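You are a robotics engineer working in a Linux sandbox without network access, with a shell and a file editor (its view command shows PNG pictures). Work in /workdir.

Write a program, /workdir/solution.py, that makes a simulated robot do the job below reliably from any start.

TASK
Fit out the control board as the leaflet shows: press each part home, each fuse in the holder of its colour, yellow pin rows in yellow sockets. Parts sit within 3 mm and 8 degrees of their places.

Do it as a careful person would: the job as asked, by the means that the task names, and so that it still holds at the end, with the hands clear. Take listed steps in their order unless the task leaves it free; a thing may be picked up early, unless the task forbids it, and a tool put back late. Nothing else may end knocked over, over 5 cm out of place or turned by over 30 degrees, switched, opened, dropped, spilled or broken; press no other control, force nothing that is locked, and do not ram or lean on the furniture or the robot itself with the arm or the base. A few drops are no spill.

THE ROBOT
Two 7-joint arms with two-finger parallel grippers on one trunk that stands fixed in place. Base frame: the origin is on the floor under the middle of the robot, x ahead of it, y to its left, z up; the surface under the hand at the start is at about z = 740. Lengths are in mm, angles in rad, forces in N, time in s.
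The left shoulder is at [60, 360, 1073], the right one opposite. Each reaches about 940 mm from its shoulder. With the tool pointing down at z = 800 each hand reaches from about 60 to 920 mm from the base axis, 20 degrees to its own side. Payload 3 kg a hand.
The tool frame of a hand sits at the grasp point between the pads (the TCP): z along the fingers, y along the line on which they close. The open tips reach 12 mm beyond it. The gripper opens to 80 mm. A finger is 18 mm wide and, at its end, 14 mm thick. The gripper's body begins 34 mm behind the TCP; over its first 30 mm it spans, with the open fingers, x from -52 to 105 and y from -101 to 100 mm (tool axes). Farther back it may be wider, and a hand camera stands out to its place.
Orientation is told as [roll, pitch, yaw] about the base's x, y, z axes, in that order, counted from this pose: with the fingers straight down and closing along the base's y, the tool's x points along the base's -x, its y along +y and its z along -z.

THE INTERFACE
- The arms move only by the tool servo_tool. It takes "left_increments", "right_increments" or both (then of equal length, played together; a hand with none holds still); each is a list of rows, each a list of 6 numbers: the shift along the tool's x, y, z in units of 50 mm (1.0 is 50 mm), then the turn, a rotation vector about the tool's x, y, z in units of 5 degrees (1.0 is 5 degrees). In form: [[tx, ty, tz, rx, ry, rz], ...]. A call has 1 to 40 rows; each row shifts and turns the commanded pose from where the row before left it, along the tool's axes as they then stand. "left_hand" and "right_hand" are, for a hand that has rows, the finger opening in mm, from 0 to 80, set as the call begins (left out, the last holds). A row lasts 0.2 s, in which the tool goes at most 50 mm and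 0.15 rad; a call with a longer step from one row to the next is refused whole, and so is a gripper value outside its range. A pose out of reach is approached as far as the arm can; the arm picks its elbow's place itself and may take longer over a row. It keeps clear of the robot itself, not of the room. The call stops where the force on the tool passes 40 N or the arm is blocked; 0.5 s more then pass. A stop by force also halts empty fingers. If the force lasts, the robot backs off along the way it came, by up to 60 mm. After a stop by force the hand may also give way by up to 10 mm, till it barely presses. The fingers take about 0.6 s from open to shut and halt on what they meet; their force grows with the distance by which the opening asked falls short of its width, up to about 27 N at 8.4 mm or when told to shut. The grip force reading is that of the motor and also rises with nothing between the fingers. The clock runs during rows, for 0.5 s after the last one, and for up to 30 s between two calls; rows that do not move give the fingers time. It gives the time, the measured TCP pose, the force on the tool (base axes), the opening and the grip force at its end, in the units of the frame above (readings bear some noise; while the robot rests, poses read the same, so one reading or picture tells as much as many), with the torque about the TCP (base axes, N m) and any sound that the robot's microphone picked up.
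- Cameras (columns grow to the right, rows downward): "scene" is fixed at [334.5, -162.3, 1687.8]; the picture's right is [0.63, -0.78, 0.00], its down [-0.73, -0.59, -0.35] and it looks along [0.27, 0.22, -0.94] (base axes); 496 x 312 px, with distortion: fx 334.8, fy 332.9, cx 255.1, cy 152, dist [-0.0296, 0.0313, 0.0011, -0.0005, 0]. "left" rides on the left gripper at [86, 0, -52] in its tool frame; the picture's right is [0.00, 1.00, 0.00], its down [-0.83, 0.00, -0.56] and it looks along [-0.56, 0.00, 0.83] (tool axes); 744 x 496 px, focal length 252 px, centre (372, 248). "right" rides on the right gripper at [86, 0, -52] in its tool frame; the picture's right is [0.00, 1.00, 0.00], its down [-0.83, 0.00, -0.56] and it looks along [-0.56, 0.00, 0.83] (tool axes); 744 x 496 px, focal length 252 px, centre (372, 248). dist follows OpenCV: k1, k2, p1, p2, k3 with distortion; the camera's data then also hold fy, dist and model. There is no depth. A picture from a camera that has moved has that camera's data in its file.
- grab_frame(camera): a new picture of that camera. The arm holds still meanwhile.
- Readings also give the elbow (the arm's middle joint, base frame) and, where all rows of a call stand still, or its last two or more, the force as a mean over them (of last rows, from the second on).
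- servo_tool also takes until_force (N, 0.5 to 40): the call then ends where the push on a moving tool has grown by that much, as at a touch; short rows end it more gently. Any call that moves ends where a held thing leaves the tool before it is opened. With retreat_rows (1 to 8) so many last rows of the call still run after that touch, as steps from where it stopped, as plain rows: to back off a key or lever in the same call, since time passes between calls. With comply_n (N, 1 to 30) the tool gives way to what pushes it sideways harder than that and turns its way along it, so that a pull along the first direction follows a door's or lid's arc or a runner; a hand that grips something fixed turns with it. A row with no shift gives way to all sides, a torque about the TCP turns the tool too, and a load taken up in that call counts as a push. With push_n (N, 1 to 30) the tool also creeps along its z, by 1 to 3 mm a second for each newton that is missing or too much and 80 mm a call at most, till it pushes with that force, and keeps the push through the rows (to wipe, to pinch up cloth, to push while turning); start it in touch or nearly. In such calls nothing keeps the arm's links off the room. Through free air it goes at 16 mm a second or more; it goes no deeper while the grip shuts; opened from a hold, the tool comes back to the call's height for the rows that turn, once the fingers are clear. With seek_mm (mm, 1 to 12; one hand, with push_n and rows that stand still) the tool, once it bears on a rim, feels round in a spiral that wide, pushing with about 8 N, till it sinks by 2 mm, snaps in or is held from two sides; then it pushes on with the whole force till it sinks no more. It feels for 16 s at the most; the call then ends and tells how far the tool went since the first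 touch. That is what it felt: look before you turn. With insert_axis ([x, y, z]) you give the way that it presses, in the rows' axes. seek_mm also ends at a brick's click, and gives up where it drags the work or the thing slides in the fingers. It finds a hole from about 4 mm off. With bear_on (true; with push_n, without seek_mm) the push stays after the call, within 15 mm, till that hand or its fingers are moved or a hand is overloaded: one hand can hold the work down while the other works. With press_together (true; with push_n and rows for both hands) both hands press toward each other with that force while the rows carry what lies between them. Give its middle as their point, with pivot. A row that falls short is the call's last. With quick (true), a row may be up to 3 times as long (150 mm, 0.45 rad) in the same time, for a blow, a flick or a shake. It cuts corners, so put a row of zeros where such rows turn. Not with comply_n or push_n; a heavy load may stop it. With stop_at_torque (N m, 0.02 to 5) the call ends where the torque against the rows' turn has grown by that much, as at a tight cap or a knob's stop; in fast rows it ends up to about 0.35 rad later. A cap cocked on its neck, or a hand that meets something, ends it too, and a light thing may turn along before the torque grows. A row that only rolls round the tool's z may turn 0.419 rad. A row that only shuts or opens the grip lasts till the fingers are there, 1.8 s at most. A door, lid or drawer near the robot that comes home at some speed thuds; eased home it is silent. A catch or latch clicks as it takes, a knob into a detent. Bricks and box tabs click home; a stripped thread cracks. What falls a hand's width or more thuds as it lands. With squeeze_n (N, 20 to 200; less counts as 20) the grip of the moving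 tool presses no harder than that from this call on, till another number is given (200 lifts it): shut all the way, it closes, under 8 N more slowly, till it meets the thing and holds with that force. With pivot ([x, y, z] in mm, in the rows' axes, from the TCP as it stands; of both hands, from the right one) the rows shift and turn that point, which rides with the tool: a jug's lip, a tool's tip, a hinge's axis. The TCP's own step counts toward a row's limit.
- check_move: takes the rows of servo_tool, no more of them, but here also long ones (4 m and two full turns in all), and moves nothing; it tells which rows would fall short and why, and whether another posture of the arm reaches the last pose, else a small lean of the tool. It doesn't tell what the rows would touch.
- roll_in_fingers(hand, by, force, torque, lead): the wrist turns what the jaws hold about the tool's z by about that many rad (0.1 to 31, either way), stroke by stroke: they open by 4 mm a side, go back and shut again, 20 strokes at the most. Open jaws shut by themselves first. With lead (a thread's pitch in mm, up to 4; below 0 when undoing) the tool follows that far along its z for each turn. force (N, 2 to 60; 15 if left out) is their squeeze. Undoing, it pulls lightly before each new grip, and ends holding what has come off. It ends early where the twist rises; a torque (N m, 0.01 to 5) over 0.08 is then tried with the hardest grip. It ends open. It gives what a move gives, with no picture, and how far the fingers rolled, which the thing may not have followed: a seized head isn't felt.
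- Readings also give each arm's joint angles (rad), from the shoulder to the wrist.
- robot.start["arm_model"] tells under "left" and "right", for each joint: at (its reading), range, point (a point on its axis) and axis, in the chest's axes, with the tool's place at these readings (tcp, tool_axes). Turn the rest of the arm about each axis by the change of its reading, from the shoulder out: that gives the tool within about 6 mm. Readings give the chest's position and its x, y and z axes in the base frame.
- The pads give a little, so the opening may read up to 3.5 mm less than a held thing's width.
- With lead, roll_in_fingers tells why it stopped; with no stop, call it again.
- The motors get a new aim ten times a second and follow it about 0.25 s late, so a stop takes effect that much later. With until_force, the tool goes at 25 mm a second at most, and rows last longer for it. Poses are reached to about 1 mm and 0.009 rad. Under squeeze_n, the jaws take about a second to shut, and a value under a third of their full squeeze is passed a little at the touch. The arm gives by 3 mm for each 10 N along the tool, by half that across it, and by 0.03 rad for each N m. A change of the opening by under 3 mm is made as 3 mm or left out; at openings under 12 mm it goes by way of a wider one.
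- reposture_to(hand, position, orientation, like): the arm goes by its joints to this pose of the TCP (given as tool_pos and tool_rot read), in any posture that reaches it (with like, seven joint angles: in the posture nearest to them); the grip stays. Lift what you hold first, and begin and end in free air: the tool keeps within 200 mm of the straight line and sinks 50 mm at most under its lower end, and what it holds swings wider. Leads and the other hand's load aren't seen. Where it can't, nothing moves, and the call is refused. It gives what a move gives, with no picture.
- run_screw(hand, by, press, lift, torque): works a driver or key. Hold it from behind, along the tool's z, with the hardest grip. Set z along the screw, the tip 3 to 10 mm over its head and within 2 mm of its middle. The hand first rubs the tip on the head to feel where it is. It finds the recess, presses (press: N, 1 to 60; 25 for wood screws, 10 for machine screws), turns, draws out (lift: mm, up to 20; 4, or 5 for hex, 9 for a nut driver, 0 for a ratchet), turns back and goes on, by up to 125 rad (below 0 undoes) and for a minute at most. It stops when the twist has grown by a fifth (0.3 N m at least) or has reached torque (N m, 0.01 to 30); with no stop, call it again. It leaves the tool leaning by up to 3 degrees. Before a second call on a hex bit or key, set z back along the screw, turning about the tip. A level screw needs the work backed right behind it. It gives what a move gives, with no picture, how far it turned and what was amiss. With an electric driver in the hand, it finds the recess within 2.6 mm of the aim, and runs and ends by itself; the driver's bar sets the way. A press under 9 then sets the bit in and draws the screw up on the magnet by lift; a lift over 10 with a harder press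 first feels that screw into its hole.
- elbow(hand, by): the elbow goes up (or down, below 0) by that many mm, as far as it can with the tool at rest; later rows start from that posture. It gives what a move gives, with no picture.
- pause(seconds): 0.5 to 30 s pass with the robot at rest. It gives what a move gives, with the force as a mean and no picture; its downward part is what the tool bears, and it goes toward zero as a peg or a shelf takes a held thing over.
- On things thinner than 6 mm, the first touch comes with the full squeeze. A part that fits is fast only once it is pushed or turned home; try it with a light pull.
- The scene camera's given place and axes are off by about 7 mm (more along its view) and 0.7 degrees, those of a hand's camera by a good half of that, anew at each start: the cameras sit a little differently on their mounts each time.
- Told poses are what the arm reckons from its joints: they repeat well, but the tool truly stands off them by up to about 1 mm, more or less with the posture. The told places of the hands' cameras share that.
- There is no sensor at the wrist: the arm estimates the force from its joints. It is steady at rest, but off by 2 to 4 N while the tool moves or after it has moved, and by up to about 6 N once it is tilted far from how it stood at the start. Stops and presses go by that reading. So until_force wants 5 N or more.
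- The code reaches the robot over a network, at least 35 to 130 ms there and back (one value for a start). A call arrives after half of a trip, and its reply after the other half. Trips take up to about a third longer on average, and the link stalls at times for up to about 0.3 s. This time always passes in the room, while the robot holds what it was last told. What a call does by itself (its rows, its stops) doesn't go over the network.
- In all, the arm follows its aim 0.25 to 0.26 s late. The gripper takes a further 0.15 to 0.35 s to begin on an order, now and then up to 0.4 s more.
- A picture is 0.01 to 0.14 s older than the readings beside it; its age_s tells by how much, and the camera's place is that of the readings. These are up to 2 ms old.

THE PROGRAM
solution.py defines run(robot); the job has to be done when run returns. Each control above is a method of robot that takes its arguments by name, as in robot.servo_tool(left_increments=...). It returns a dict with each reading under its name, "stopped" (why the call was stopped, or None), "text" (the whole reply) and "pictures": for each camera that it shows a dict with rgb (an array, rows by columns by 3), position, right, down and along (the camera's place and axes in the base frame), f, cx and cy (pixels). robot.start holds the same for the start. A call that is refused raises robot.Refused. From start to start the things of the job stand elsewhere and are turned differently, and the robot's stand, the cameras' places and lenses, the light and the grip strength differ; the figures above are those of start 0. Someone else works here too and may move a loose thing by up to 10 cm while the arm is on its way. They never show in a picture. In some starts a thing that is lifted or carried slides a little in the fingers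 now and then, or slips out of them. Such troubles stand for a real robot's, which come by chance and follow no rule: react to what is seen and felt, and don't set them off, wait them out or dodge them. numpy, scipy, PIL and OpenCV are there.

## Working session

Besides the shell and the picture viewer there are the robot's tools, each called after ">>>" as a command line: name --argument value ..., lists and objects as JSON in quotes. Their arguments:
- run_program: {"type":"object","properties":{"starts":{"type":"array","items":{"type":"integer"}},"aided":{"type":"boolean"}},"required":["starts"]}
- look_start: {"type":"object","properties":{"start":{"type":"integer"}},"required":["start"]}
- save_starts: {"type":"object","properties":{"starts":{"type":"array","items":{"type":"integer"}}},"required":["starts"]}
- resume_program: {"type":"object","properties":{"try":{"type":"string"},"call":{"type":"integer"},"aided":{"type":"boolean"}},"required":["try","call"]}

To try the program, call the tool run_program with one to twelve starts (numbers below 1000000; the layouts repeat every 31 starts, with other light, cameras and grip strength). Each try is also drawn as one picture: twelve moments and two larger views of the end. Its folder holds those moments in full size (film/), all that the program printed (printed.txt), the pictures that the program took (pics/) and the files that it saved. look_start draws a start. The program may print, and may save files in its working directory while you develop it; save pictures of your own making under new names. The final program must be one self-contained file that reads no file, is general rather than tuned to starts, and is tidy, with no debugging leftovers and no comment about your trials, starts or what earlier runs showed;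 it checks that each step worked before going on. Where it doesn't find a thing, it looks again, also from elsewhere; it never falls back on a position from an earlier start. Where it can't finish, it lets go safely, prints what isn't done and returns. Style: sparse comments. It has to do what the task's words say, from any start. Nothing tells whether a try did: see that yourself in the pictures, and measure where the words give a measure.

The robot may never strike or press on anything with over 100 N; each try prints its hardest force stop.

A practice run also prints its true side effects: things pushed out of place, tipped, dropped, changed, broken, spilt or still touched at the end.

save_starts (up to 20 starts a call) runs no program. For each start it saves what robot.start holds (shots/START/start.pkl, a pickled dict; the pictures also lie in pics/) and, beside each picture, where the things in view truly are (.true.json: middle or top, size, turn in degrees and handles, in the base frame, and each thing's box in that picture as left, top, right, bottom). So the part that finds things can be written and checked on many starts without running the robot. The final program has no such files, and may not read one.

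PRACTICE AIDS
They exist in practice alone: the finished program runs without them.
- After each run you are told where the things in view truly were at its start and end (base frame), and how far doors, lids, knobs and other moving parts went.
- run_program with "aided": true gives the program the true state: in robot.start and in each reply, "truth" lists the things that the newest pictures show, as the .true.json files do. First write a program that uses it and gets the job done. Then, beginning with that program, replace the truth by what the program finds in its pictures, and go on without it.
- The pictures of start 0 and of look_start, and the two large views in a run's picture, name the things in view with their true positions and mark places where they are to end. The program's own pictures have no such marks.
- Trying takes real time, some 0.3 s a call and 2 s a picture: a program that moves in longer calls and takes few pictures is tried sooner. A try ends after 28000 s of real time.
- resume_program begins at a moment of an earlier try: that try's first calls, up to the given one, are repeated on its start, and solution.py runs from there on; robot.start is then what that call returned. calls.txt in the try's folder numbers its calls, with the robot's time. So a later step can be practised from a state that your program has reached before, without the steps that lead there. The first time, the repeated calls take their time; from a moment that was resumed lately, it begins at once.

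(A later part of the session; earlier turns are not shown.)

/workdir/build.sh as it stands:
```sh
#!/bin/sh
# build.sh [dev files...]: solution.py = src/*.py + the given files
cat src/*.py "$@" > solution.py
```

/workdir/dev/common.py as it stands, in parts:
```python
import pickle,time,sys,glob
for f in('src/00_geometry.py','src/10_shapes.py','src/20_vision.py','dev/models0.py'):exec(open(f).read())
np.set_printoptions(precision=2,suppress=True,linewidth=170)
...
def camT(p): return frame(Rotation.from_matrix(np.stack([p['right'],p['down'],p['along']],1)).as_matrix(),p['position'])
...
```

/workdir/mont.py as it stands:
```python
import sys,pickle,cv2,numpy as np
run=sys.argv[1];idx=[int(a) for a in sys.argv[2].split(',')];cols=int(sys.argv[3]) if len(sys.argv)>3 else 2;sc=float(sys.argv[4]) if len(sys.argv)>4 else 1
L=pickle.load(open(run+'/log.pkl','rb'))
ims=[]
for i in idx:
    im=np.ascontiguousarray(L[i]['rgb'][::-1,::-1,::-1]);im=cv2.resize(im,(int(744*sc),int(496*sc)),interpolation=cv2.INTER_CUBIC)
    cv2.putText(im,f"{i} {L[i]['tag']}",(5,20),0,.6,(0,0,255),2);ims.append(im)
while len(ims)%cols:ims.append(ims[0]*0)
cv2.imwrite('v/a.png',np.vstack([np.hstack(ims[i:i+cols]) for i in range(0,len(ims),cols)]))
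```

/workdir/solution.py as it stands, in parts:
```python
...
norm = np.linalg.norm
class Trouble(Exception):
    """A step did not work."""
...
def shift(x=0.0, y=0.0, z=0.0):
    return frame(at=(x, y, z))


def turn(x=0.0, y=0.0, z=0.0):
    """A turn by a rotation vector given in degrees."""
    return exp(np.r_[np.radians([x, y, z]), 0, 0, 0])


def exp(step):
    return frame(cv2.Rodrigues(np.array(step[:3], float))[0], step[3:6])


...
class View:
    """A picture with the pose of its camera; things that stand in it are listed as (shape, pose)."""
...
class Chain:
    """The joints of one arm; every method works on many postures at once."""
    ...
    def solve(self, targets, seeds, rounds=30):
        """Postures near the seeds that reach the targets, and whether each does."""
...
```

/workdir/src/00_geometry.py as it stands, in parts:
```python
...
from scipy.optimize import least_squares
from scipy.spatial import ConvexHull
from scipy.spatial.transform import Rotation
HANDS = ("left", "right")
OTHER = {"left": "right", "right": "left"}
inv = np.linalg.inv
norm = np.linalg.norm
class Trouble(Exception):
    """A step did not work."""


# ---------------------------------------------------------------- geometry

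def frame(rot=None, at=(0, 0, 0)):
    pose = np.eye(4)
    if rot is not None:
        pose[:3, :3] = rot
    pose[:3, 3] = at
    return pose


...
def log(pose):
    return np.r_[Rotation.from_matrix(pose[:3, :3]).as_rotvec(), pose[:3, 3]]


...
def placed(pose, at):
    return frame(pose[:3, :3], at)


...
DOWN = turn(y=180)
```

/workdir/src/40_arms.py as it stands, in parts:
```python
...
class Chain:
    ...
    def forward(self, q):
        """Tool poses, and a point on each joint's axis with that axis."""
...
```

```bash
cd /workdir && cat > dev/t_cam.py <<'E'
exec(open('dev/common.py').read())
for s in range(21):
    st=pickle.load(open(f'shots/{s}/start.pkl','rb'));o=[]
    for h in HANDS:
        p=st['pictures'][h];P=frame(Rotation.from_euler('xyz',st[h+'_tool_rot']).as_matrix(),st[h+'_tool_pos'])@DOWN;M=inv(P)@camT(p)
        o+=[M[:3,3].round(1),round(np.degrees(np.arctan2(-M[0,2],M[2,2])),1),round(p['f'],1),p['cx'],'dist' in p,np.array(st[h+'_tool_pos']).round()]
    if s%3==0:print(s,*o,st['chest position'],st['pictures']['scene']['position'])
E
python dev/t_cam.py; python mont.py runs/007_start1 2,3 2 1; python - <<'E'
import pickle,cv2,numpy as np
L=pickle.load(open('/workdir/runs/007_start1/log.pkl','rb'));L5=pickle.load(open('/workdir/runs/005_start1/log.pkl','rb'))
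a=cv2.resize(L[2]['rgb'][270:470,250:500,::-1],None,fx=3,fy=3,interpolation=cv2.INTER_CUBIC)
b=cv2.resize(L5[12]['rgb'][290:490,80:330,::-1],None,fx=3,fy=3,interpolation=cv2.INTER_CUBIC)
cv2.imwrite('/workdir/v/b.png',np.hstack([a,b]))
E
```

```text
0 [ 86.6   0.6 -52.7] 34.2 252.5 372.0 False [ 494.  259. 1086.] [ 85.8  -0.6 -52. ] 34.2 252.5 372.0 False [ 635. -264. 1004.] [0.1, 0.1, 1073.1] [ 334.5 -162.3 1687.8]
3 [ 86.    0.5 -52.2] 34.2 252.5 372.0 False [ 497.  177. 1078.] [ 86.9  -0.8 -51.8] 34.2 252.5 372.0 False [ 664. -201. 1087.] [-0.1, -0.2, 1072.9] [ 459.2  122.7 1708.2]
6 [ 84.9  -0.8 -52.5] 34.3 252.5 372.0 False [ 624.  217. 1099.] [ 87.9  -0.1 -51.6] 34.3 252.5 372.0 False [ 570. -200.  994.] [0.0, 0.2, 1073.0] [ 277.5   -6.2 1705.6]
9 [ 87.8   0.1 -52.9] 34.1 252.5 372.0 False [ 640.  259. 1018.] [ 85.3   0.3 -51.7] 34.2 252.5 372.0 False [ 520. -279. 1081.] [-0.1, 0.1, 1073.0] [ 227.3  718.7 1143.5]
12 [ 85.9   0.8 -52.4] 34.2 252.5 372.0 False [ 590.  290. 1038.] [ 86.7  -0.8 -51.8] 34.2 252.5 372.0 False [ 636. -131. 1042.] [0.2, -0.1, 1072.9] [ 258.5 -700.1 1198. ]
15 [ 85.4  -0.7 -52.8] 34.2 252.5 372.0 False [ 638.  166. 1027.] [ 87.7   0.5 -52. ] 34.2 252.5 372.0 False [ 578. -266. 1070.] [0.0, -0.2, 1072.9] [ 383.4 -156.6 1719.5]
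18 [ 87.8  -0.4 -52.8] 34.2 252.5 372.0 False [ 569.  248. 1072.] [ 85.4   0.7 -51.7] 34.2 252.5 372.0 False [ 550. -216. 1087.] [0.0, 0.2, 1073.0] [ 255.3   11.9 1682. ]
```

View /workdir/v/b.png

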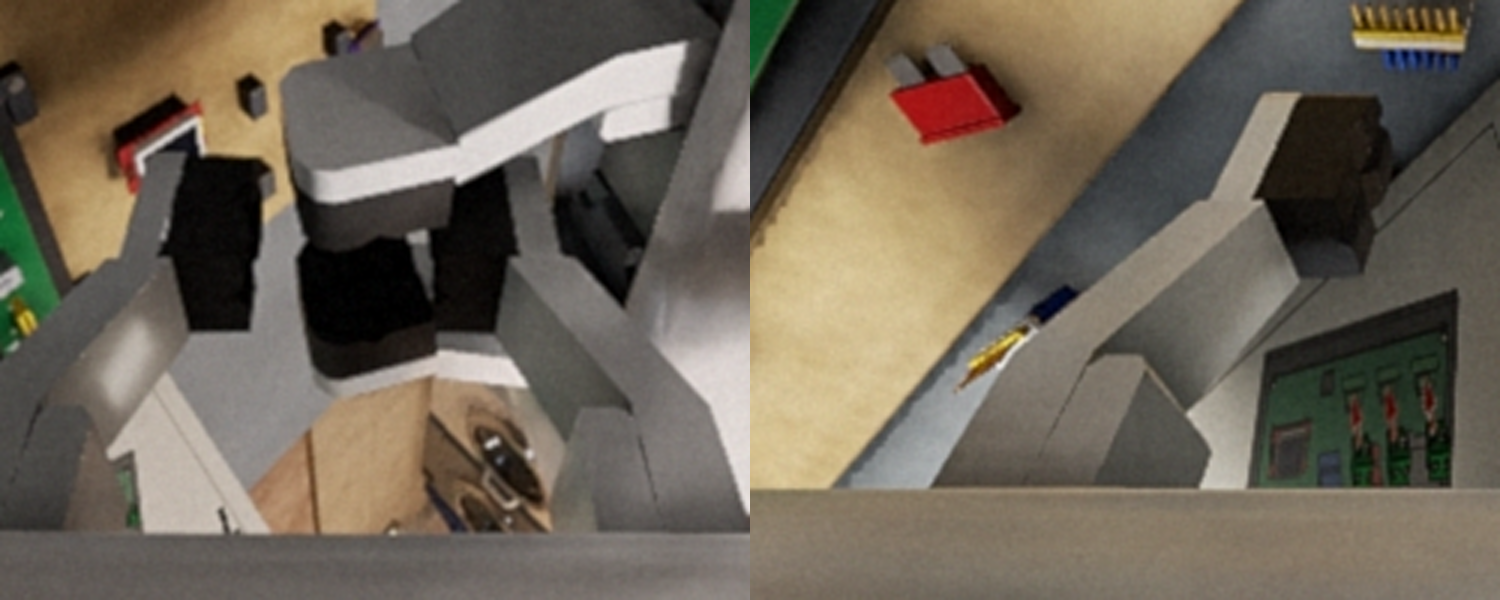

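```bash
cd /workdir && cat > src/45_hands.py <<'E'


def camera_pose(picture):
    axes = np.transpose([picture["right"], picture["down"], picture["along"]])
    return frame(Rotation.from_matrix(axes).as_matrix(), picture["position"])


class Hand:
    """One arm with its gripper and its camera."""

    def __init__(self, robot, name, readings):
        self.robot, self.name, self.readings = robot, name, readings
        chest = frame(np.transpose(readings["chest axes"]), readings["chest position"])
        self.chain = Chain(readings["arm_model"][name], chest)
        self.side = 1 if name == "left" else -1
        self.aim = self.pose
        self.told_mount = inv(self.pose) @ camera_pose(readings["pictures"][name])
        self.mount, self.blur, self.gain = self.told_mount, 0.8, np.ones(3)

    @property
    def pose(self):
        turned = Rotation.from_euler("xyz", self.readings[self.name + "_tool_rot"]).as_matrix()
        return frame(turned, self.readings[self.name + "_tool_pos"]) @ DOWN

    @property
    def joints(self):
        return np.array(self.readings[self.name + "_joint angles"])

    @property
    def width(self):
        return self.readings[self.name + "_gripper_width"]

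    @property
    def force(self):
        return np.array(self.readings[self.name + "_contact_force"])

    def call(self, control, **arguments):
        try:
            reply = getattr(self.robot, control)(**arguments)
        except self.robot.Refused as refusal:
            raise Trouble(f"the {self.name} arm refused: {refusal}")
        self.readings.update(reply)
        return reply["stopped"]

    def play(self, rows, opening=None, **options):
        if opening is not None:
            options[self.name + "_hand"] = float(opening)
        return self.call("servo_tool", **{self.name + "_increments": np.array(rows, float).tolist()}, **options)

    def slide(self, target, stride=35, **options):
        """Moves the tool straight to a pose; tells why it stopped short, if it did."""
        lag = log(inv(self.pose) @ self.aim)
        start = self.pose @ exp(np.r_[np.clip(lag[:3], -0.006, 0.006), np.clip(lag[3:], -0.6, 0.6)])
        way = log(inv(start) @ target)
        n = int(min(max(norm(way[3:]) / stride, norm(way[:3]) / 0.12) + 1, 40))
        rows = [np.r_[way[3:] @ exp(way * k / n)[:3, :3] / 50, np.degrees(way[:3]) / 5] / n for k in range(n)]
        stopped = self.play(rows, **options)
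        self.aim = self.pose if stopped else target
        return stopped

    def swing(self, target, posture):
        """Moves the tool to a pose by the joints."""
        roll, pitch, yaw = Rotation.from_matrix((target @ DOWN @ turn(y=1e-3))[:3, :3]).as_euler("xyz")
        stopped = self.call("reposture_to", hand=self.name, position=target[:3, 3].tolist(),
                            orientation=[roll, pitch, yaw], like=posture.tolist())
        self.aim = self.pose if stopped else target
        return stopped

    def grip(self, opening, **options):
        return self.play([np.zeros(6)], opening, **options)

    def look(self):
        picture = self.robot.grab_frame(camera=self.name)["pictures"][self.name]
        tool = camera_pose(picture) @ inv(self.told_mount)
        image = (picture["rgb"] * self.gain).astype(np.float32)
        view = View(image, tool @ self.mount, picture["f"], (picture["cx"], picture["cy"]), self.blur)
        view.tool, view.width = tool, self.width
        return view

    def facing(self, point, distance, yaw, lean):
        """The tool pose from which the camera looks at a point; lean 0 is straight down."""
        camera = turn(z=yaw) @ turn(y=-lean) @ frame(np.array([[0, 1, 0], [1, 0, 0], [0, 0, -1]]))
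        return shift(*point) @ camera @ shift(z=-distance) @ inv(self.mount)
E
cat > dev/rec.py <<'E'


import pickle, time
np.set_printoptions(precision=2, suppress=True, linewidth=170)


class Recorder:
    def __init__(s, robot):
        s.r = robot; s.start = robot.start; s.Refused = robot.Refused; s.log = [('start', {}, robot.start)]; s.tag = ''; s.truth = robot.start.get('truth')

    def __getattr__(s, name):
        def f(**k):
            try: r = getattr(s.r, name)(**k)
            except s.Refused as e:
                s.log.append((name, k, str(e))); raise
            r['tag'] = s.tag; s.log.append((name, k, r)); s.truth = r.get('truth') or s.truth
            return r
        return f

    def save(s):
        pickle.dump(s.log, open('rec.pkl', 'wb'))
E
cat > dev/x2.py <<'E'
def run(robot):
    R=Recorder(robot);rd=dict(R.start);c=np.array([t for t in rd['truth'] if t['name']=='control board'][0]['centre']);out=[]
    for name in HANDS:
        h=Hand(R,name,rd);home=h.pose,h.joints
        def go(T):
            seeds=np.array([[0,.2,0,2.2,0,.8,a] for a in(-2.5,-1,0,1)]);q,ok=h.chain.solve(T[None],seeds)
            if not ok.any():print('no ik',T[:3,3]);return False
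            q=q[ok];h.swing(T,q[norm(q-[0,.2,0,2.2,0,.8,-.8],axis=1).argmin()]);return True
        def shot(tag):
            v=h.look();out.append(dict(tag=tag,hand=name,im=v.image.astype('u1'),tool=v.tool,mount=h.told_mount,width=v.width,f=v.focal,c=c))
        go(shift(400,200*h.side,860)@DOWN@turn(y=25));go(shift(400,200*h.side,790)@DOWN@turn(y=25))
        for w in(50,26,12,0,80):h.grip(w);shot('finger')
        go(shift(400,200*h.side,900)@DOWN);go(shift(*c+[-60,0,140])@DOWN)
        for d,yaw,lean in((200,0,10),(140,0,0),(150,0,32),(150,60,28),(150,110,20),(150,150,15),(150,60,0),(150,-60,28),(150,-100,20),(150,-50,-10)):
            T=h.facing(c,d,yaw,lean)
            if T[2,3]>830 or print('low',T[:3,3]):pass
            T[2,3]=max(T[2,3],820)
            if T[0,3]<c[0]+40 and go(T):shot('board')
        go(shift(*c+[-60,0,140])@DOWN)
        for o,yaw,lean in(((0,170),0,5),((-30,190),0,30),((0,180),50,28),((0,180),-50,28),((50,180),0,10),((-50,200),0,5)):
            T=h.facing(c+[o[0],o[1]*h.side,-10],150,yaw,lean);T[2,3]=max(T[2,3],830)
            if go(T):shot('nest')
        go(shift(430,250*h.side,950)@DOWN)
    pickle.dump(out,open('log.pkl','wb'))
E
./build.sh dev/rec.py dev/x2.py; python - <<'E'
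exec(open('/workdir/solution.py').read())
st=pickle.load(open('/workdir/shots/0/start.pkl','rb'));h=Hand(None,'left',st)
print(h.facing((600,0,765),150,0,34.2));print(h.facing((600,0,765),150,0,0))
E
```

```text
[[ -1.     0.     0.   602.31]
 [  0.     1.     0.    -0.66]
 [ -0.     0.    -1.   836.4 ]
 [  0.     0.     0.     1.  ]]
[[ -0.83   0.    -0.56 642.05]
 [  0.     1.     0.    -0.66]
 [  0.56   0.    -0.83 822.76]
 [  0.     0.     0.     1.  ]]
```

>>> run_program --starts '[0,5,9,13]' --aided true

```text
start 0: the program crashed; ended at 56 s after 44 calls; force stops 0; side effects: none; picture: runs/011_start0/film.png
truly, at the start (base frame, mm): stepper driver middle [733.0, 238.0, 750.0], turned 35.0 degrees; stepper driver middle [711.0, -18.0, 761.0], turned -130.0 degrees; stepper driver middle [741.0, 278.0, 747.0], turned 27.0 degrees; stepper driver middle [700.0, 106.0, 761.0], turned -142.0 degrees; radio module middle [683.0, 392.0, 747.0], turned -38.0 degrees; display module middle [646.0, 199.0, 762.0], turned 84.0 degrees; red blade fuse middle [724.0, -58.0, 742.0], turned 121.0 degrees; blue blade fuse middle [541.0, -142.0, 756.0], turned 109.0 degrees; heater relay middle [574.0, -187.0, 762.0], turned 134.0 degrees; terminal plug middle [658.0, -234.0, 746.0], turned 108.0 degrees; terminal plug middle [496.0, 189.0, 760.0], turned -176.0 degrees; terminal plug middle [510.0, -238.0, 746.0], turned 33.0 degrees; teal t-shirt middle [592.0, -433.0, 784.0], its own corners (two of the hem, then the upper outer ends) [[601.0, -527.0, 743.0], [573.0, -423.0, 742.0], [721.0, -514.0, 752.0], [533.0, -502.0, 741.0]], the middle of its top edge [625.0, -323.0, 745.0], 12% lying open; control board middle [605.0, 60.0, 765.0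], turned -90.0 degrees; control kit board middle [605.0, 60.0, 753.0], turned -90.0 degrees
truly, at the end (base frame, mm): stepper driver middle [733.0, 238.0, 750.0], turned 35.0 degrees; stepper driver middle [711.0, -18.0, 761.0], turned -130.0 degrees; stepper driver middle [741.0, 278.0, 747.0], turned 27.0 degrees; stepper driver middle [700.0, 106.0, 761.0], turned -142.0 degrees; radio module middle [683.0, 392.0, 747.0], turned -38.0 degrees; display module middle [646.0, 199.0, 762.0], turned 84.0 degrees; red blade fuse middle [724.0, -58.0, 742.0], turned 121.0 degrees; blue blade fuse middle [541.0, -142.0, 756.0], turned 109.0 degrees; heater relay middle [574.0, -187.0, 762.0], turned 134.0 degrees; terminal plug middle [658.0, -234.0, 746.0], turned 108.0 degrees; terminal plug middle [496.0, 189.0, 760.0], turned -176.0 degrees; terminal plug middle [510.0, -238.0, 746.0], turned 33.0 degrees; teal t-shirt middle [592.0, -433.0, 784.0], its own corners (two of the hem, then the upper outer ends) [[601.0, -527.0, 743.0], [573.0, -423.0, 742.0], [721.0, -514.0, 752.0], [533.0, -502.0, 741.0]], the middle of its top edge [625.0, -323.0, 745.0], 12% lying open; control board middle [605.0, 60.0, 765.0], turned -90.0 degrees; control kit board middle [605.0, 60.0, 753.0], turned -90.0 degrees
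low [647.05  59.34 812.76]
low [626.6   96.08 822.76]
low [637.56  20.17 814.58]
no ik [637.56  20.17 820.  ]
Traceback (most recent call last):
  File "solution.py", line 563, in run
    h=Hand(R,name,rd);home=h.pose,h.joints
  File "solution.py", line 472, in __init__
    self.told_mount = inv(self.pose) @ camera_pose(readings["pictures"][name])
                                                   ~~~~~~~~~~~~~~~~~~~~^^^^^^
KeyError: 'right'

start 5: the program crashed; ended at 55 s after 44 calls; force stops 1, the hardest at 40 N; side effects: none; picture: runs/011_start5/film.png
truly, at the start (base frame, mm): stepper driver middle [654.0, 275.0, 761.0], turned -51.0 degrees; stepper driver middle [785.0, -67.0, 751.0], turned -3.0 degrees; stepper driver middle [786.0, 215.0, 751.0], turned 8.0 degrees; stepper driver middle [792.0, 244.0, 747.0], turned -75.0 degrees; radio module middle [786.0, 100.0, 747.0], turned -72.0 degrees; display module middle [660.0, -106.0, 761.0], turned -175.0 degrees; red blade fuse middle [806.0, 13.0, 742.0], turned -108.0 degrees; blue blade fuse middle [549.0, -202.0, 756.0], turned -21.0 degrees; heater relay middle [626.0, -201.0, 762.0], turned 44.0 degrees; terminal plug middle [615.0, -164.0, 760.0], turned -147.0 degrees; terminal plug middle [548.0, 130.0, 760.0], turned -41.0 degrees; terminal plug middle [723.0, -155.0, 760.0], turned 14.0 degrees; control board middle [655.0, 10.0, 765.0], turned -90.0 degrees; control kit board middle [655.0, 10.0, 753.0], turned -90.0 degrees; teal t-shirt middle [642.0, -483.0, 784.0], its own corners (two of the hem, then the upper outer ends) [[650.0, -577.0, 743.0], [623.0, -473.0, 742.0], [771.0, -564.0, 752.0], [583.0, -552.0, 741.0]], the middle of its top edge [675.0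, -373.0, 745.0], 12% lying open
truly, at the end (base frame, mm): stepper driver middle [657.0, 271.0, 761.0], turned -52.0 degrees; stepper driver middle [785.0, -67.0, 751.0], turned -3.0 degrees; stepper driver middle [786.0, 215.0, 751.0], turned 8.0 degrees; stepper driver middle [792.0, 244.0, 747.0], turned -75.0 degrees; radio module middle [786.0, 100.0, 747.0], turned -72.0 degrees; display module middle [661.0, -110.0, 761.0], turned -175.0 degrees; red blade fuse middle [806.0, 13.0, 742.0], turned -108.0 degrees; blue blade fuse middle [549.0, -205.0, 756.0], turned -22.0 degrees; heater relay middle [626.0, -204.0, 762.0], turned 44.0 degrees; terminal plug middle [615.0, -167.0, 760.0], turned -148.0 degrees; terminal plug middle [550.0, 127.0, 760.0], turned -42.0 degrees; terminal plug middle [724.0, -159.0, 760.0], turned 14.0 degrees; control board middle [657.0, 5.0, 765.0], turned -91.0 degrees; control kit board middle [657.0, 6.0, 753.0], turned -91.0 degrees; teal t-shirt middle [642.0, -483.0, 784.0], its own corners (two of the hem, then the upper outer ends) [[650.0, -577.0, 743.0], [623.0, -473.0, 742.0], [771.0, -564.0, 752.0], [583.0, -552.0, 741.0]], the middle of its top edge [675.0, -373.0, 745.0], 12% lying open
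low [697.73   8.92 812.32]
low [677.3   46.46 822.32]
low [687.62 -30.56 814.03]
no ik [687.62 -30.56 820.  ]
Traceback (most recent call last):
  File "solution.py", line 563, in run
    h=Hand(R,name,rd);home=h.pose,h.joints
  File "solution.py", line 472, in __init__
    self.told_mount = inv(self.pose) @ camera_pose(readings["pictures"][name])
                                                   ~~~~~~~~~~~~~~~~~~~~^^^^^^
KeyError: 'right'

start 9: the program crashed; ended at 55 s after 44 calls; force stops 0; side effects: none; picture: runs/011_start9/film.png
truly, at the start (base frame, mm): stepper driver middle [709.0, 62.0, 761.0], turned 55.0 degrees; stepper driver middle [636.0, 137.0, 761.0], turned -141.0 degrees; stepper driver middle [742.0, 175.0, 747.0], turned 3.0 degrees; stepper driver middle [755.0, 232.0, 747.0], turned -3.0 degrees; radio module middle [744.0, -41.0, 747.0], turned 34.0 degrees; display module middle [639.0, 106.0, 762.0], turned 21.0 degrees; red blade fuse middle [646.0, -175.0, 756.0], turned 44.0 degrees; blue blade fuse middle [601.0, -253.0, 756.0], turned 51.0 degrees; heater relay middle [468.0, -285.0, 748.0], turned 62.0 degrees; terminal plug middle [500.0, -43.0, 760.0], turned 140.0 degrees; terminal plug middle [591.0, -292.0, 760.0], turned -55.0 degrees; terminal plug middle [451.0, -125.0, 746.0], turned -2.0 degrees; teal t-shirt middle [592.0, -533.0, 784.0], its own corners (two of the hem, then the upper outer ends) [[600.0, -627.0, 743.0], [573.0, -523.0, 742.0], [721.0, -614.0, 752.0], [533.0, -602.0, 741.0]], the middle of its top edge [625.0, -423.0, 745.0], 12% lying open; control board middle [605.0, -40.0, 765.0], turned -90.0 degrees; control kit board middle [605.0, -40.0, 753.0], turned -90.0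 degrees; controller leaflet middle [887.0, -46.0, 873.0], turned -94.0 degrees
truly, at the end (base frame, mm): stepper driver middle [709.0, 62.0, 761.0], turned 55.0 degrees; stepper driver middle [636.0, 137.0, 761.0], turned -141.0 degrees; stepper driver middle [742.0, 175.0, 747.0], turned 3.0 degrees; stepper driver middle [755.0, 232.0, 747.0], turned -3.0 degrees; radio module middle [744.0, -41.0, 747.0], turned 34.0 degrees; display module middle [639.0, 106.0, 762.0], turned 21.0 degrees; red blade fuse middle [646.0, -175.0, 756.0], turned 44.0 degrees; blue blade fuse middle [601.0, -253.0, 756.0], turned 51.0 degrees; heater relay middle [468.0, -285.0, 748.0], turned 62.0 degrees; terminal plug middle [500.0, -43.0, 760.0], turned 140.0 degrees; terminal plug middle [591.0, -292.0, 760.0], turned -55.0 degrees; terminal plug middle [451.0, -125.0, 746.0], turned -2.0 degrees; control board middle [605.0, -40.0, 765.0], turned -90.0 degrees; control kit board middle [605.0, -40.0, 753.0], turned -90.0 degrees; teal t-shirt middle [592.0, -533.0, 784.0], its own corners (two of the hem, then the upper outer ends) [[600.0, -627.0, 743.0], [573.0, -523.0, 742.0], [721.0, -614.0, 752.0], [533.0, -602.0, 741.0]], the middle of its top edge [625.0, -423.0, 745.0], 12% lying open
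low [647.99 -40.19 811.95]
low [626.66  -2.87 821.95]
low [638.42 -80.13 813.62]
no ik [638.42 -80.13 820.  ]
Traceback (most recent call last):
  File "solution.py", line 563, in run
    h=Hand(R,name,rd);home=h.pose,h.joints
  File "solution.py", line 472, in __init__
    self.told_mount = inv(self.pose) @ camera_pose(readings["pictures"][name])
                                                   ~~~~~~~~~~~~~~~~~~~~^^^^^^
KeyError: 'right'

start 13: the program crashed; ended at 36 s after 29 calls; force stops 0; side effects: none; picture: runs/011_start13/film.png
truly, at the start (base frame, mm): stepper driver middle [735.0, 145.0, 747.0], turned 85.0 degrees; stepper driver middle [758.0, 69.0, 750.0], turned -13.0 degrees; stepper driver middle [627.0, 212.0, 761.0], turned -93.0 degrees; stepper driver middle [756.0, 175.0, 747.0], turned -54.0 degrees; radio module middle [742.0, 226.0, 747.0], turned -2.0 degrees; display module middle [600.0, 95.0, 765.0], turned -90.0 degrees; red blade fuse middle [727.0, 0.0, 742.0], turned 71.0 degrees; blue blade fuse middle [503.0, -188.0, 756.0], turned 73.0 degrees; heater relay middle [594.0, -160.0, 762.0], turned -79.0 degrees; terminal plug middle [509.0, -4.0, 760.0], turned -21.0 degrees; terminal plug middle [693.0, -308.0, 760.0], turned -99.0 degrees; terminal plug middle [576.0, -208.0, 760.0], turned 38.0 degrees; control board middle [605.0, -40.0, 765.0], turned -90.0 degrees; control kit board middle [605.0, -40.0, 753.0], turned -90.0 degrees; controller leaflet middle [900.0, -53.0, 873.0], turned -87.0 degrees; teal t-shirt middle [592.0, -533.0, 784.0], its own corners (two of the hem, then the upper outer ends) [[600.0, -627.0, 743.0], [573.0, -523.0, 742.0], [721.0, -614.0, 752.0], [533.0, -602.0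, 741.0]], the middle of its top edge [625.0, -423.0, 745.0], 12% lying open
truly, at the end (base frame, mm): stepper driver middle [735.0, 145.0, 747.0], turned 85.0 degrees; stepper driver middle [758.0, 69.0, 750.0], turned -13.0 degrees; stepper driver middle [627.0, 212.0, 761.0], turned -93.0 degrees; stepper driver middle [756.0, 175.0, 747.0], turned -54.0 degrees; display module middle [600.0, 95.0, 765.0], turned -90.0 degrees; red blade fuse middle [727.0, 0.0, 742.0], turned 71.0 degrees; blue blade fuse middle [503.0, -188.0, 756.0], turned 73.0 degrees; heater relay middle [594.0, -160.0, 762.0], turned -79.0 degrees; terminal plug middle [509.0, -4.0, 760.0], turned -21.0 degrees; terminal plug middle [693.0, -308.0, 760.0], turned -99.0 degrees; terminal plug middle [576.0, -208.0, 760.0], turned 38.0 degrees; control board middle [605.0, -40.0, 765.0], turned -90.0 degrees; control kit board middle [605.0, -40.0, 753.0], turned -90.0 degrees; controller leaflet middle [900.0, -53.0, 873.0], turned -87.0 degrees; teal t-shirt middle [592.0, -533.0, 784.0], its own corners (two of the hem, then the upper outer ends) [[600.0, -627.0, 743.0], [573.0, -523.0, 742.0], [721.0, -614.0, 752.0], [533.0, -602.0, 741.0]], the middle of its top edge [625.0, -423.0, 745.0], 12% lying open
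low [647.91 -39.96 812.57]
low [626.42  -2.82 822.57]
Traceback (most recent call last):
  File "solution.py", line 494, in call
    reply = getattr(self.robot, control)(**arguments)
  File "solution.py", line 551, in f
    try: r = getattr(s.r, name)(**k)
             ~~~~~~~~~~~~~~~~~~^^^^^
Refused: it found no way there; nothing moved

During handling of the above exception, another exception occurred:

Traceback (most recent call last):
  File "solution.py", line 577, in run
    if T[0,3]<c[0]+40 and go(T):shot('board')
                          ~~^^^
  File "solution.py", line 567, in go
    q=q[ok];h.swing(T,q[norm(q-[0,.2,0,2.2,0,.8,-.8],axis=1).argmin()]);return True
            ~~~~~~~^^^^^^^^^^^^^^^^^^^^^^^^^^^^^^^^^^^^^^^^^^^^^^^^^^^^
  File "solution.py", line 519, in swing
    stopped = self.call("reposture_to", hand=self.name, position=target[:3, 3].tolist(),
  File "solution.py", line 496, in call
    raise Trouble(f"the {self.name} arm refused: {refusal}")
<run_path>.Trouble: the left arm refused: it found no way there; nothing moved
```

```bash
cd /workdir
cat > src/30_boxes.py <<'E'


# ---------------------------------------------------------------- keeping clear

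class Boxes:
    """Boxes with rounded edges; poses may have a leading axis for many placements of the same set."""

    def __init__(self, poses, sizes):
        self.poses, self.sizes = np.asarray(poses, float), np.asarray(sizes, float)

    @staticmethod
    def spanning(*spans):
        """Each span is x0, x1, y0, y1, z0, z1 and perhaps a radius that is added all round."""
        spans = np.array([(*span, 0)[:7] for span in spans], float)
        low, high = spans[:, 0:6:2], spans[:, 1:6:2]
        return Boxes([shift(*middle) for middle in (low + high) / 2], np.c_[abs(high - low) / 2, spans[:, 6]])

    @staticmethod
    def joined(sets):
        lead = np.broadcast_shapes(*(s.poses.shape[:-3] for s in sets))
        poses = [np.broadcast_to(s.poses, lead + s.poses.shape[-3:]) for s in sets]
        sizes = [np.broadcast_to(s.sizes, lead + s.sizes.shape[-2:]) for s in sets]
        return Boxes(np.concatenate(poses, -3), np.concatenate(sizes, -2))

    def __add__(self, other):
        return Boxes.joined([self, other])

    def __getitem__(self, index):
        return Boxes(self.poses[index], self.sizes[index] if self.sizes.ndim > 2 else self.sizes)

    def at(self, pose):
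        return Boxes(np.asarray(pose)[..., None, :, :] @ self.poses, self.sizes)

    def grown(self, margin):
        return Boxes(self.poses, self.sizes + (0, 0, 0, margin))

    def gap(self, other, cap=30.0):
        """For each placement, no more than the true distance between the two sets, and at most cap."""
        both = self + other
        k = self.poses.shape[-3]
        poses, sizes = both.poses.reshape(-1, *both.poses.shape[-3:]), both.sizes.reshape(-1, *both.sizes.shape[-2:])
        reach = norm(sizes[..., :3], axis=-1) + sizes[..., 3]
        middles = poses[..., :3, 3].astype(np.float32)
        spread = norm(middles[:, :k, None] - middles[:, None, k:], axis=-1)
        n, i, j = np.nonzero(spread - reach[:, :k, None] - reach[:, None, k:] < cap)
        a, b, ha, hb = poses[n, i], poses[n, j + k], sizes[n, i], sizes[n, j + k]
        line = b[:, :3, 3] - a[:, :3, 3]
        t, s = np.einsum("nij,ni->nj", a[:, :3, :3], line), np.einsum("nij,ni->nj", b[:, :3, :3], line)
        rough = np.maximum(norm(np.maximum(abs(t) - ha[:, :3], 0), axis=1) - norm(hb[:, :3], axis=1),
                           norm(np.maximum(abs(s) - hb[:, :3], 0), axis=1) - norm(ha[:, :3], axis=1))
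        rims = ha[:, 3] + hb[:, 3]
        near = rough - rims < cap
        n, a, b, ha, hb, t, s, rough, rims = (v[near] for v in (n, a, b, ha[:, :3], hb[:, :3], t, s, rough, rims))
        rot = a[:, :3, :3].transpose(0, 2, 1) @ b[:, :3, :3]
        size, p, q = abs(rot), [1, 2, 0], [2, 0, 1]
        faces = np.c_[abs(t) - ha - (size * hb[:, None]).sum(2), abs(s) - hb - (size * ha[..., None]).sum(1)]
        edges = (abs(t[:, q, None] * rot[:, p] - t[:, p, None] * rot[:, q]) - ha[:, p, None] * size[:, q]
                 - ha[:, q, None] * size[:, p] - hb[:, None, p] * size[..., q] - hb[:, None, q] * size[..., p])
        length = np.sqrt(np.maximum(1 - rot * rot, 0))
        edges = np.where(length > 0.01, edges / np.maximum(length, 0.01), -1e9).reshape(-1, 9)
        out = np.full(len(poses), float(cap))
        np.minimum.at(out, n, np.c_[faces, edges, np.where(rough > 0, rough, -1e9)].max(1) - rims)
        return out.reshape(both.poses.shape[:-3])


PALM = Boxes.spanning((-16, 16, -97, 97, -110, -38, 4), (-52, -17, -17, 17, -83, -44), (17, 112, -16, 16, -90, -47),
                      (-4, 4, -4, 4, -245, -150, 47))


def finger_boxes(narrow, wide=None, swept=False):
    """The room that the fingers take at any opening from narrow to wide; swept adds the pads' way in."""
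    inner = np.asarray(narrow, float)[..., None] / 2
    outer = inner if wide is None else np.asarray(wide, float)[..., None] / 2
    half, y0, y1, z0, z1 = np.array([(9, 0, 14.5, -34 if swept else -5, 12), (9.5, 7, 20.5, -13, -5),
                                     (10.5, 9, 26.5, -34, -13)] * 2).T
    y0, y1 = np.broadcast_arrays(y0 + inner, y1 + outer)
    poses, sizes = np.tile(np.eye(4), y0.shape + (1, 1)), np.zeros(y0.shape + (4,))
    poses[..., 1, 3], poses[..., 2, 3] = (y0 + y1) / 2 * np.repeat([1, -1], 3), (z0 + z1) / 2
    sizes[..., 0], sizes[..., 1], sizes[..., 2] = half, (y1 - y0) / 2, (z1 - z0) / 2
    return Boxes(poses, sizes)
E
python - <<'E'
import re
p='/workdir/src/40_arms.py';s=open(p).read()
s+='''
    def links(self, q):
        """Balls that cover the arm from the shoulder to the wrist."""
        _, points, axes = self.forward(q)
        shoulder, elbow, wrist = points[:, 0], points[:, 3], points[:, 5]
        balls = [(shoulder + (elbow - shoulder) * s, 85) for s in (0, 0.5, 1)]
        balls += [(elbow + (wrist - elbow) * s, 78) for s in (0.25, 0.5, 0.75)]
        balls += [(wrist + axes[:, 5] * s, 62) for s in (-55, 0, 55)]
        poses = np.tile(np.eye(4), (len(points), len(balls), 1, 1))
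        poses[..., :3, 3] = np.stack([middle for middle, _ in balls], 1)
        return Boxes(poses, [(0, 0, 0, radius) for _, radius in balls])

    def strain(self, q):
        """How awkward postures are: near a joint's end, stretched out, or with the elbow low or turned in."""
        room = np.minimum(q - self.low, self.high - q)
        _, points, _ = self.forward(q)
        inward = (points[:, 0, 1] - points[:, 3, 1]) * np.sign(points[:, 0, 1])
        low = points[:, 0, 2] + 100 - points[:, 3, 2]
        return ((np.maximum(1 - room / 0.45, 0) ** 2).sum(1) * 4 + np.maximum(0.95 - q[:, 3], 0) * 8
                + np.maximum(inward - 120, 0) / 50 + np.maximum(low, 0) / 70)
'''
open(p,'w').write(s)
E
cat > dev/t_ik.py <<'E'
import glob,pickle,time
for f in sorted(glob.glob('src/*.py')):exec(open(f).read())
np.set_printoptions(precision=2,suppress=True,linewidth=170)
st=pickle.load(open('shots/0/start.pkl','rb'));rng=np.random.default_rng(0)
h=Hand(None,'left',st);ch=h.chain
T=np.array([shift(*rng.uniform((380,-150,760),(800,400,950)))@turn(z=rng.uniform(0,360))@turn(y=rng.uniform(0,90)*rng.uniform(.3,1))@turn(z=rng.uniform(0,360))@DOWN for _ in range(300)])
S=np.array([(a,b,c,d,e,f,g) for a,b,c,d in((0.3,.3,0,2.1),(.6,.8,-1,1.8),(-.4,.8,1,1.8)) for e,f in((0,1),(1.5,1.4),(-1.5,1.4),(0,-.2),(2.6,1),(-2.6,1)) for g in(-2.7,-.8,1.1)])
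t=time.time();q,ok=ch.solve(np.repeat(T,len(S),0),np.tile(S,(len(T),1)));print(time.time()-t,len(q))
ok=ok.reshape(len(T),-1);cost=np.where(ok,ch.strain(q).reshape(ok.shape),99);best=cost.min(1);print((best<99).mean(),np.percentile(best[best<99],[25,50,75,90]))
sel=[]
for k in range(12):
    sc=[np.minimum(cost[:,sel+[j]].min(1)-best,4).mean() for j in range(len(S))];j=int(np.argmin(sc));sel.append(j);print(S[j],round(sc[j],3),(cost[:,sel].min(1)<99).mean())
A=(PALM+finger_boxes(np.full(300,30.))).at(T);B=(PALM+finger_boxes(30)).at(T[0]);t=time.time();g=A.gap(B);print(time.time()-t,np.sort(g)[:20])
print(Boxes.spanning((0,1,0,1,0,1)).at(np.array([shift(3),shift(0,0,.5),shift(2,2)@turn(z=45)])).gap(Boxes.spanning((0,1,0,1,0,1))))
E
export OMP_NUM_THREADS=1; python dev/t_ik.py
```

```text
2.664602518081665 16200
0.8733333333333333 [0.   0.   0.03 1.1 ]
[-0.4  0.8  1.   1.8  0.   1.  -0.8] 0.387 0.82
[-0.4  0.8  1.   1.8 -1.5  1.4 -0.8] 0.197 0.8466666666666667
[ 0.3  0.3  0.   2.1  0.   1.  -0.8] 0.072 0.8666666666666667
[ 0.6  0.8 -1.   1.8 -1.5  1.4 -0.8] 0.036 0.8733333333333333
[-0.4  0.8  1.   1.8  0.   1.  -2.7] 0.027 0.8733333333333333
[ 0.3  0.3  0.   2.1 -1.5  1.4  1.1] 0.018 0.8733333333333333
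[ 0.3  0.3  0.   2.1 -1.5  1.4 -0.8] 0.014 0.8733333333333333
[-0.4  0.8  1.   1.8 -1.5  1.4 -2.7] 0.011 0.8733333333333333
[-0.4  0.8  1.   1.8 -1.5  1.4  1.1] 0.009 0.8733333333333333
[ 0.3  0.3  0.   2.1 -2.6  1.  -0.8] 0.007 0.8733333333333333
[-0.4  0.8  1.   1.8  1.5  1.4  1.1] 0.006 0.8733333333333333
[-0.4  0.8  1.   1.8 -2.6  1.  -0.8] 0.005 0.8733333333333333
0.002939462661743164 [-102.    -75.37  -66.83  -66.11  -64.1   -62.75  -60.6   -59.64  -57.3   -53.73  -52.92  -52.21  -52.    -51.65  -48.6   -46.43  -41.18  -38.47  -36.13  -35.68]
[ 2.   -0.5   1.41]
```

```bash
cd /workdir && python - <<'E'
p='src/00_geometry.py';s=open(p).read()
s=s.replace("from scipy.spatial import ConvexHull","from scipy.sparse.csgraph import shortest_path\nfrom scipy.spatial import ConvexHull")
open(p,'w').write(s)
p='src/45_hands.py';s=open(p).read()
s=s.replace('''        self.aim = self.pose
        self.told_mount = inv(self.pose) @ camera_pose(readings["pictures"][name])
''','''        self.aim, self.held = self.pose, None
        self.told_mount = inv(self.pose) @ camera_pose(robot.start["pictures"][name])
''')
s=s.replace('''        self.side = 1 if name == "left" else -1
''','''        self.side = side = 1 if name == "left" else -1
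        arms = (-0.4, 0.8, 1, 1.8, 0, 1), (-0.4, 0.8, 1, 1.8, -1.5, 1.4), (0.3, 0.3, 0, 2.1, 0, 1), (
            0.6, 0.8, -1, 1.8, -1.5, 1.4)
        self.seeds = np.array([(*np.multiply(arm, (side, 1) * 3), roll) for arm in arms for roll in (-2.7, -0.8, 1.1)])
''')
s=s.replace('''    def look(self):
        picture = self.robot.grab_frame(camera=self.name)["pictures"][self.name]
''','''    def body(self, tool, opening=None):
        boxes = PALM + finger_boxes(self.width if opening is None else opening)
        return (boxes + self.held.kind.boxes.at(self.held.pose) if self.held else boxes).at(tool)

    def look(self, picture=None):
        picture = picture or self.robot.grab_frame(camera=self.name)["pictures"][self.name]
''')
open(p,'w').write(s)
E
cat > src/50_cell.py <<'E'


# ---------------------------------------------------------------- getting about

TABLE = 740.0
SWING_ROOM = 14.0


class Cell:
    """The two hands and all that they have to keep clear of."""

    def __init__(self, robot):
        readings = dict(robot.start)
        self.hands = left, right = [Hand(robot, name, readings) for name in HANDS]
        left.other, right.other = right, left
        self.fixed = Boxes.spanning((200, 1400, -900, 900, 600, TABLE + 170), (790, 1400, -900, 900, 600, TABLE + 290))
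        self.loose = []

    def scenery(self, without=None):
        return Boxes.joined([self.fixed] + [p.kind.boxes.at(p.pose) for p in self.loose if p is not without])

    def surroundings(self, hand, without=None):
        other = hand.other
        return self.scenery(without) + other.body(other.pose) + other.chain.links(other.joints)[0]

    @staticmethod
    def room(hand, q, obstacles):
        return (hand.body(hand.chain.forward(q)[0]) + hand.chain.links(q)).gap(obstacles)

    @staticmethod
    def postures(hand, targets, obstacles, near=None):
        """The best posture for each target, and its cost; that is infinite where there is none."""
        near = hand.joints if near is None else near
        seeds = np.r_[[near], hand.seeds]
        q, found = hand.chain.solve(np.repeat(targets, len(seeds), 0), np.tile(seeds, (len(targets), 1)))
        cost = np.where(found, hand.chain.strain(q) + 0.25 * abs(q - near).max(1) + 0.1 * norm(q - near, axis=1), np.inf)
        if found.any():
            room = hand.chain.links(q[found]).gap(obstacles)
            cost[found] += np.where(room > 8, (30 - room) / 10, np.inf)
        best = cost.reshape(len(targets), -1).argmin(1) + np.arange(len(targets)) * len(seeds)
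        return q[best], cost[best]

    def passable(self, hand, a, b, obstacles):
        share = np.linspace(0, 1, int(abs(b - a) @ (45, 45, 35, 35, 16, 16, 8)) + 3)[:, None]
        q = a + (b - a) * share
        path, room = hand.chain.forward(q)[0][:, :3, 3], self.room(hand, q, obstacles)
        stray = norm(path - path[0] - (path[-1] - path[0]) * share, axis=1).max()
        sag = min(path[0, 2], path[-1, 2]) - path[:, 2].min()
        tight = np.minimum(room[0] + 0.1 * norm(path - path[0], axis=1), room[-1] + 0.1 * norm(path - path[-1], axis=1))
        return stray < (90 if hand.held else 160) and sag < 40 and (room > np.minimum(tight - 1.5, SWING_ROOM)).all()

    def waypoints(self, hand, goal, obstacles):
        line = hand.joints + (goal - hand.joints) * np.array([0, 0.33, 0.67, 1])[:, None]
        tools = hand.chain.forward(line)[0]
        ends = tools[[0, -1], :3, 3]
        targets = [tools @ shift(z=-70)] + [shift(x, y * hand.side, z) @ tools for x, y, z in (
            (0, 0, 50), (-30, 0, 120), (-110, 0, 70), (0, 120, 40), (-100, 160, 140))]
        targets += [[placed(tool, ends[0] + (ends[1] - ends[0]) * k / 3 + (-20, 0, 60)) for k, tool in enumerate(tools)],
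                    [placed(tool, (470, 230 * hand.side, TABLE + 240)) for tool in tools]]
        q, found = hand.chain.solve(np.concatenate(targets), np.tile(line, (len(targets), 1)))
        q = np.r_[q[found], line[1:3]]
        return q[self.room(hand, q, obstacles) > SWING_ROOM]

    def travel(self, hand, target, posture=None):
        """Takes a hand through free air to a pose."""
        obstacles = self.surroundings(hand)
        if posture is None:
            (posture,), (cost,) = self.postures(hand, target[None], obstacles)
            if cost == np.inf:
                raise Trouble(f"the {hand.name} hand cannot reach {target[:3, 3].round()}")
        nodes = np.r_[[posture, hand.joints], self.waypoints(hand, posture, obstacles)]
        times, sound, here = 0.8 + 1.3 * abs(nodes[:, None] - nodes).max(2), set(), 1
        while here:
            before = shortest_path(times, indices=0, return_predecessors=True)[1]
            if before[here] < 0:
                raise Trouble(f"the {hand.name} hand finds no way to {target[:3, 3].round()}")
            a, b = here, before[here]
            while a and ((a, b) in sound or self.passable(hand, nodes[a], nodes[b], obstacles)):
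                sound.add((a, b))
                a, b = b, before[b]
            if not a:
                a, b = here, before[here]
                try:
                    stopped = hand.swing(hand.chain.forward(nodes[b])[0][0] if b else target, nodes[b])
                except Refusal:
                    stopped = None
                else:
                    here = b
                if stopped:
                    raise Trouble(f"the {hand.name} hand was stopped: {stopped}")
            times[a, b] = times[b, a] = 0

    def choose(self, hand, targets, costs=0.0, room=SWING_ROOM):
        """Goes to the best of some poses that is free; tells which, or None."""
        targets, obstacles = np.array(targets), self.surroundings(hand)
        costs = np.where(hand.body(targets).gap(obstacles) > room, costs, np.inf)
        free = np.argsort(costs, kind="stable")[:min(np.isfinite(costs).sum(), 60)]
        if len(free):
            q, effort = self.postures(hand, targets[free], obstacles)
            total = effort + costs[free]
            for k in np.argsort(total)[:min(np.isfinite(total).sum(), 3)]:
                try:
                    self.travel(hand, targets[free[k]], q[k])
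                    return free[k]
                except NoWay:
                    pass

    def park(self, hand):
        spot = np.array([420, 340 * hand.side, TABLE + 230])
        if norm(hand.pose[:3, 3] - spot) > 30:
            poses = [shift(*spot) @ turn(z=yaw) @ DOWN for yaw in range(-120, 121, 30)]
            if self.choose(hand, poses, abs(np.arange(-4, 5)) * 0.1) is None:
                raise Trouble(f"the {hand.name} hand cannot get out of the way")
E
python - <<'E'
p='/workdir/src/50_cell.py';s=open(p).read()
s=s.replace('raise Trouble(f"the {hand.name} hand cannot reach','raise NoWay(f"the {hand.name} hand cannot reach').replace('raise Trouble(f"the {hand.name} hand finds no way','raise NoWay(f"the {hand.name} hand finds no way').replace('except Refusal:','except NoWay:')
open(p,'w').write(s)
p='/workdir/src/45_hands.py';s=open(p).read()
s=s.replace('raise Trouble(f"the {self.name} arm refused','raise NoWay(f"the {self.name} arm refused')
open(p,'w').write(s)
p='/workdir/src/00_geometry.py';s=open(p).read()
s=s.replace('''    """A step did not work."""
''','''    """A step did not work."""


class NoWay(Trouble):
    """A move is not possible, and was not made."""
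''').replace('OTHER = {"left": "right", "right": "left"}\n','')
open(p,'w').write(s)
E
cat > dev/x2.py <<'E'
def truth_scene(cell,tr):
    c=np.array([t for t in tr if t['name']=='control board'][0]['centre'])
    cell.fixed=(Boxes.spanning((-500,900,-900,900,600,740),(-110,110,-270,270,740,780),(-130,130,-640,-370,740,880))+Boxes.spanning((0,60,-330,330,0,330)).at(shift(135,0,740)@turn(y=35))).at(shift(*c[:2]))
    return c
def run(robot):
    R=Recorder(robot);cell=Cell(R);c=truth_scene(cell,R.truth);out=[]
    for h in cell.hands:
        cell.park(h.other)
        def shot(tag,T):
            if cell.choose(h,[shift(z=k*10)@T for k in range(4)],np.arange(4)) is None:return print('no',tag,T[:3,3])
            v=h.look();out.append(dict(tag=tag,hand=h.name,im=v.image.astype('u1'),tool=v.tool,mount=h.told_mount,width=v.width,f=v.focal,c=c))
        for w in(50,26,12,0,80):h.grip(w);shot('finger',shift(380,200*h.side,790)@DOWN@turn(y=25))
        for d,yaw,lean in((200,0,10),(140,0,0),(150,0,32),(150,60,28),(150,110,20),(150,150,15),(150,60,0),(150,-60,28),(150,-100,20),(150,-50,-10)):shot('board',h.facing(c,d,yaw,lean))
        for o,yaw,lean in(((0,170),0,5),((-30,190),0,30),((0,180),50,28),((0,180),-50,28),((50,180),0,10),((-50,200),0,5)):shot('nest',h.facing(c+[o[0],o[1]*h.side,-10],150,yaw,lean))
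    print([(n,round(r['t'])) for n,k,r in R.log if isinstance(r,dict) and r.get('stopped')],[r for n,k,r in R.log if isinstance(r,str)],sum(n=='reposture_to' for n,k,r in R.log),len(out))
    pickle.dump(out,open('log.pkl','wb'))
E
./build.sh dev/rec.py dev/x2.py
```

```text
(no output)
```

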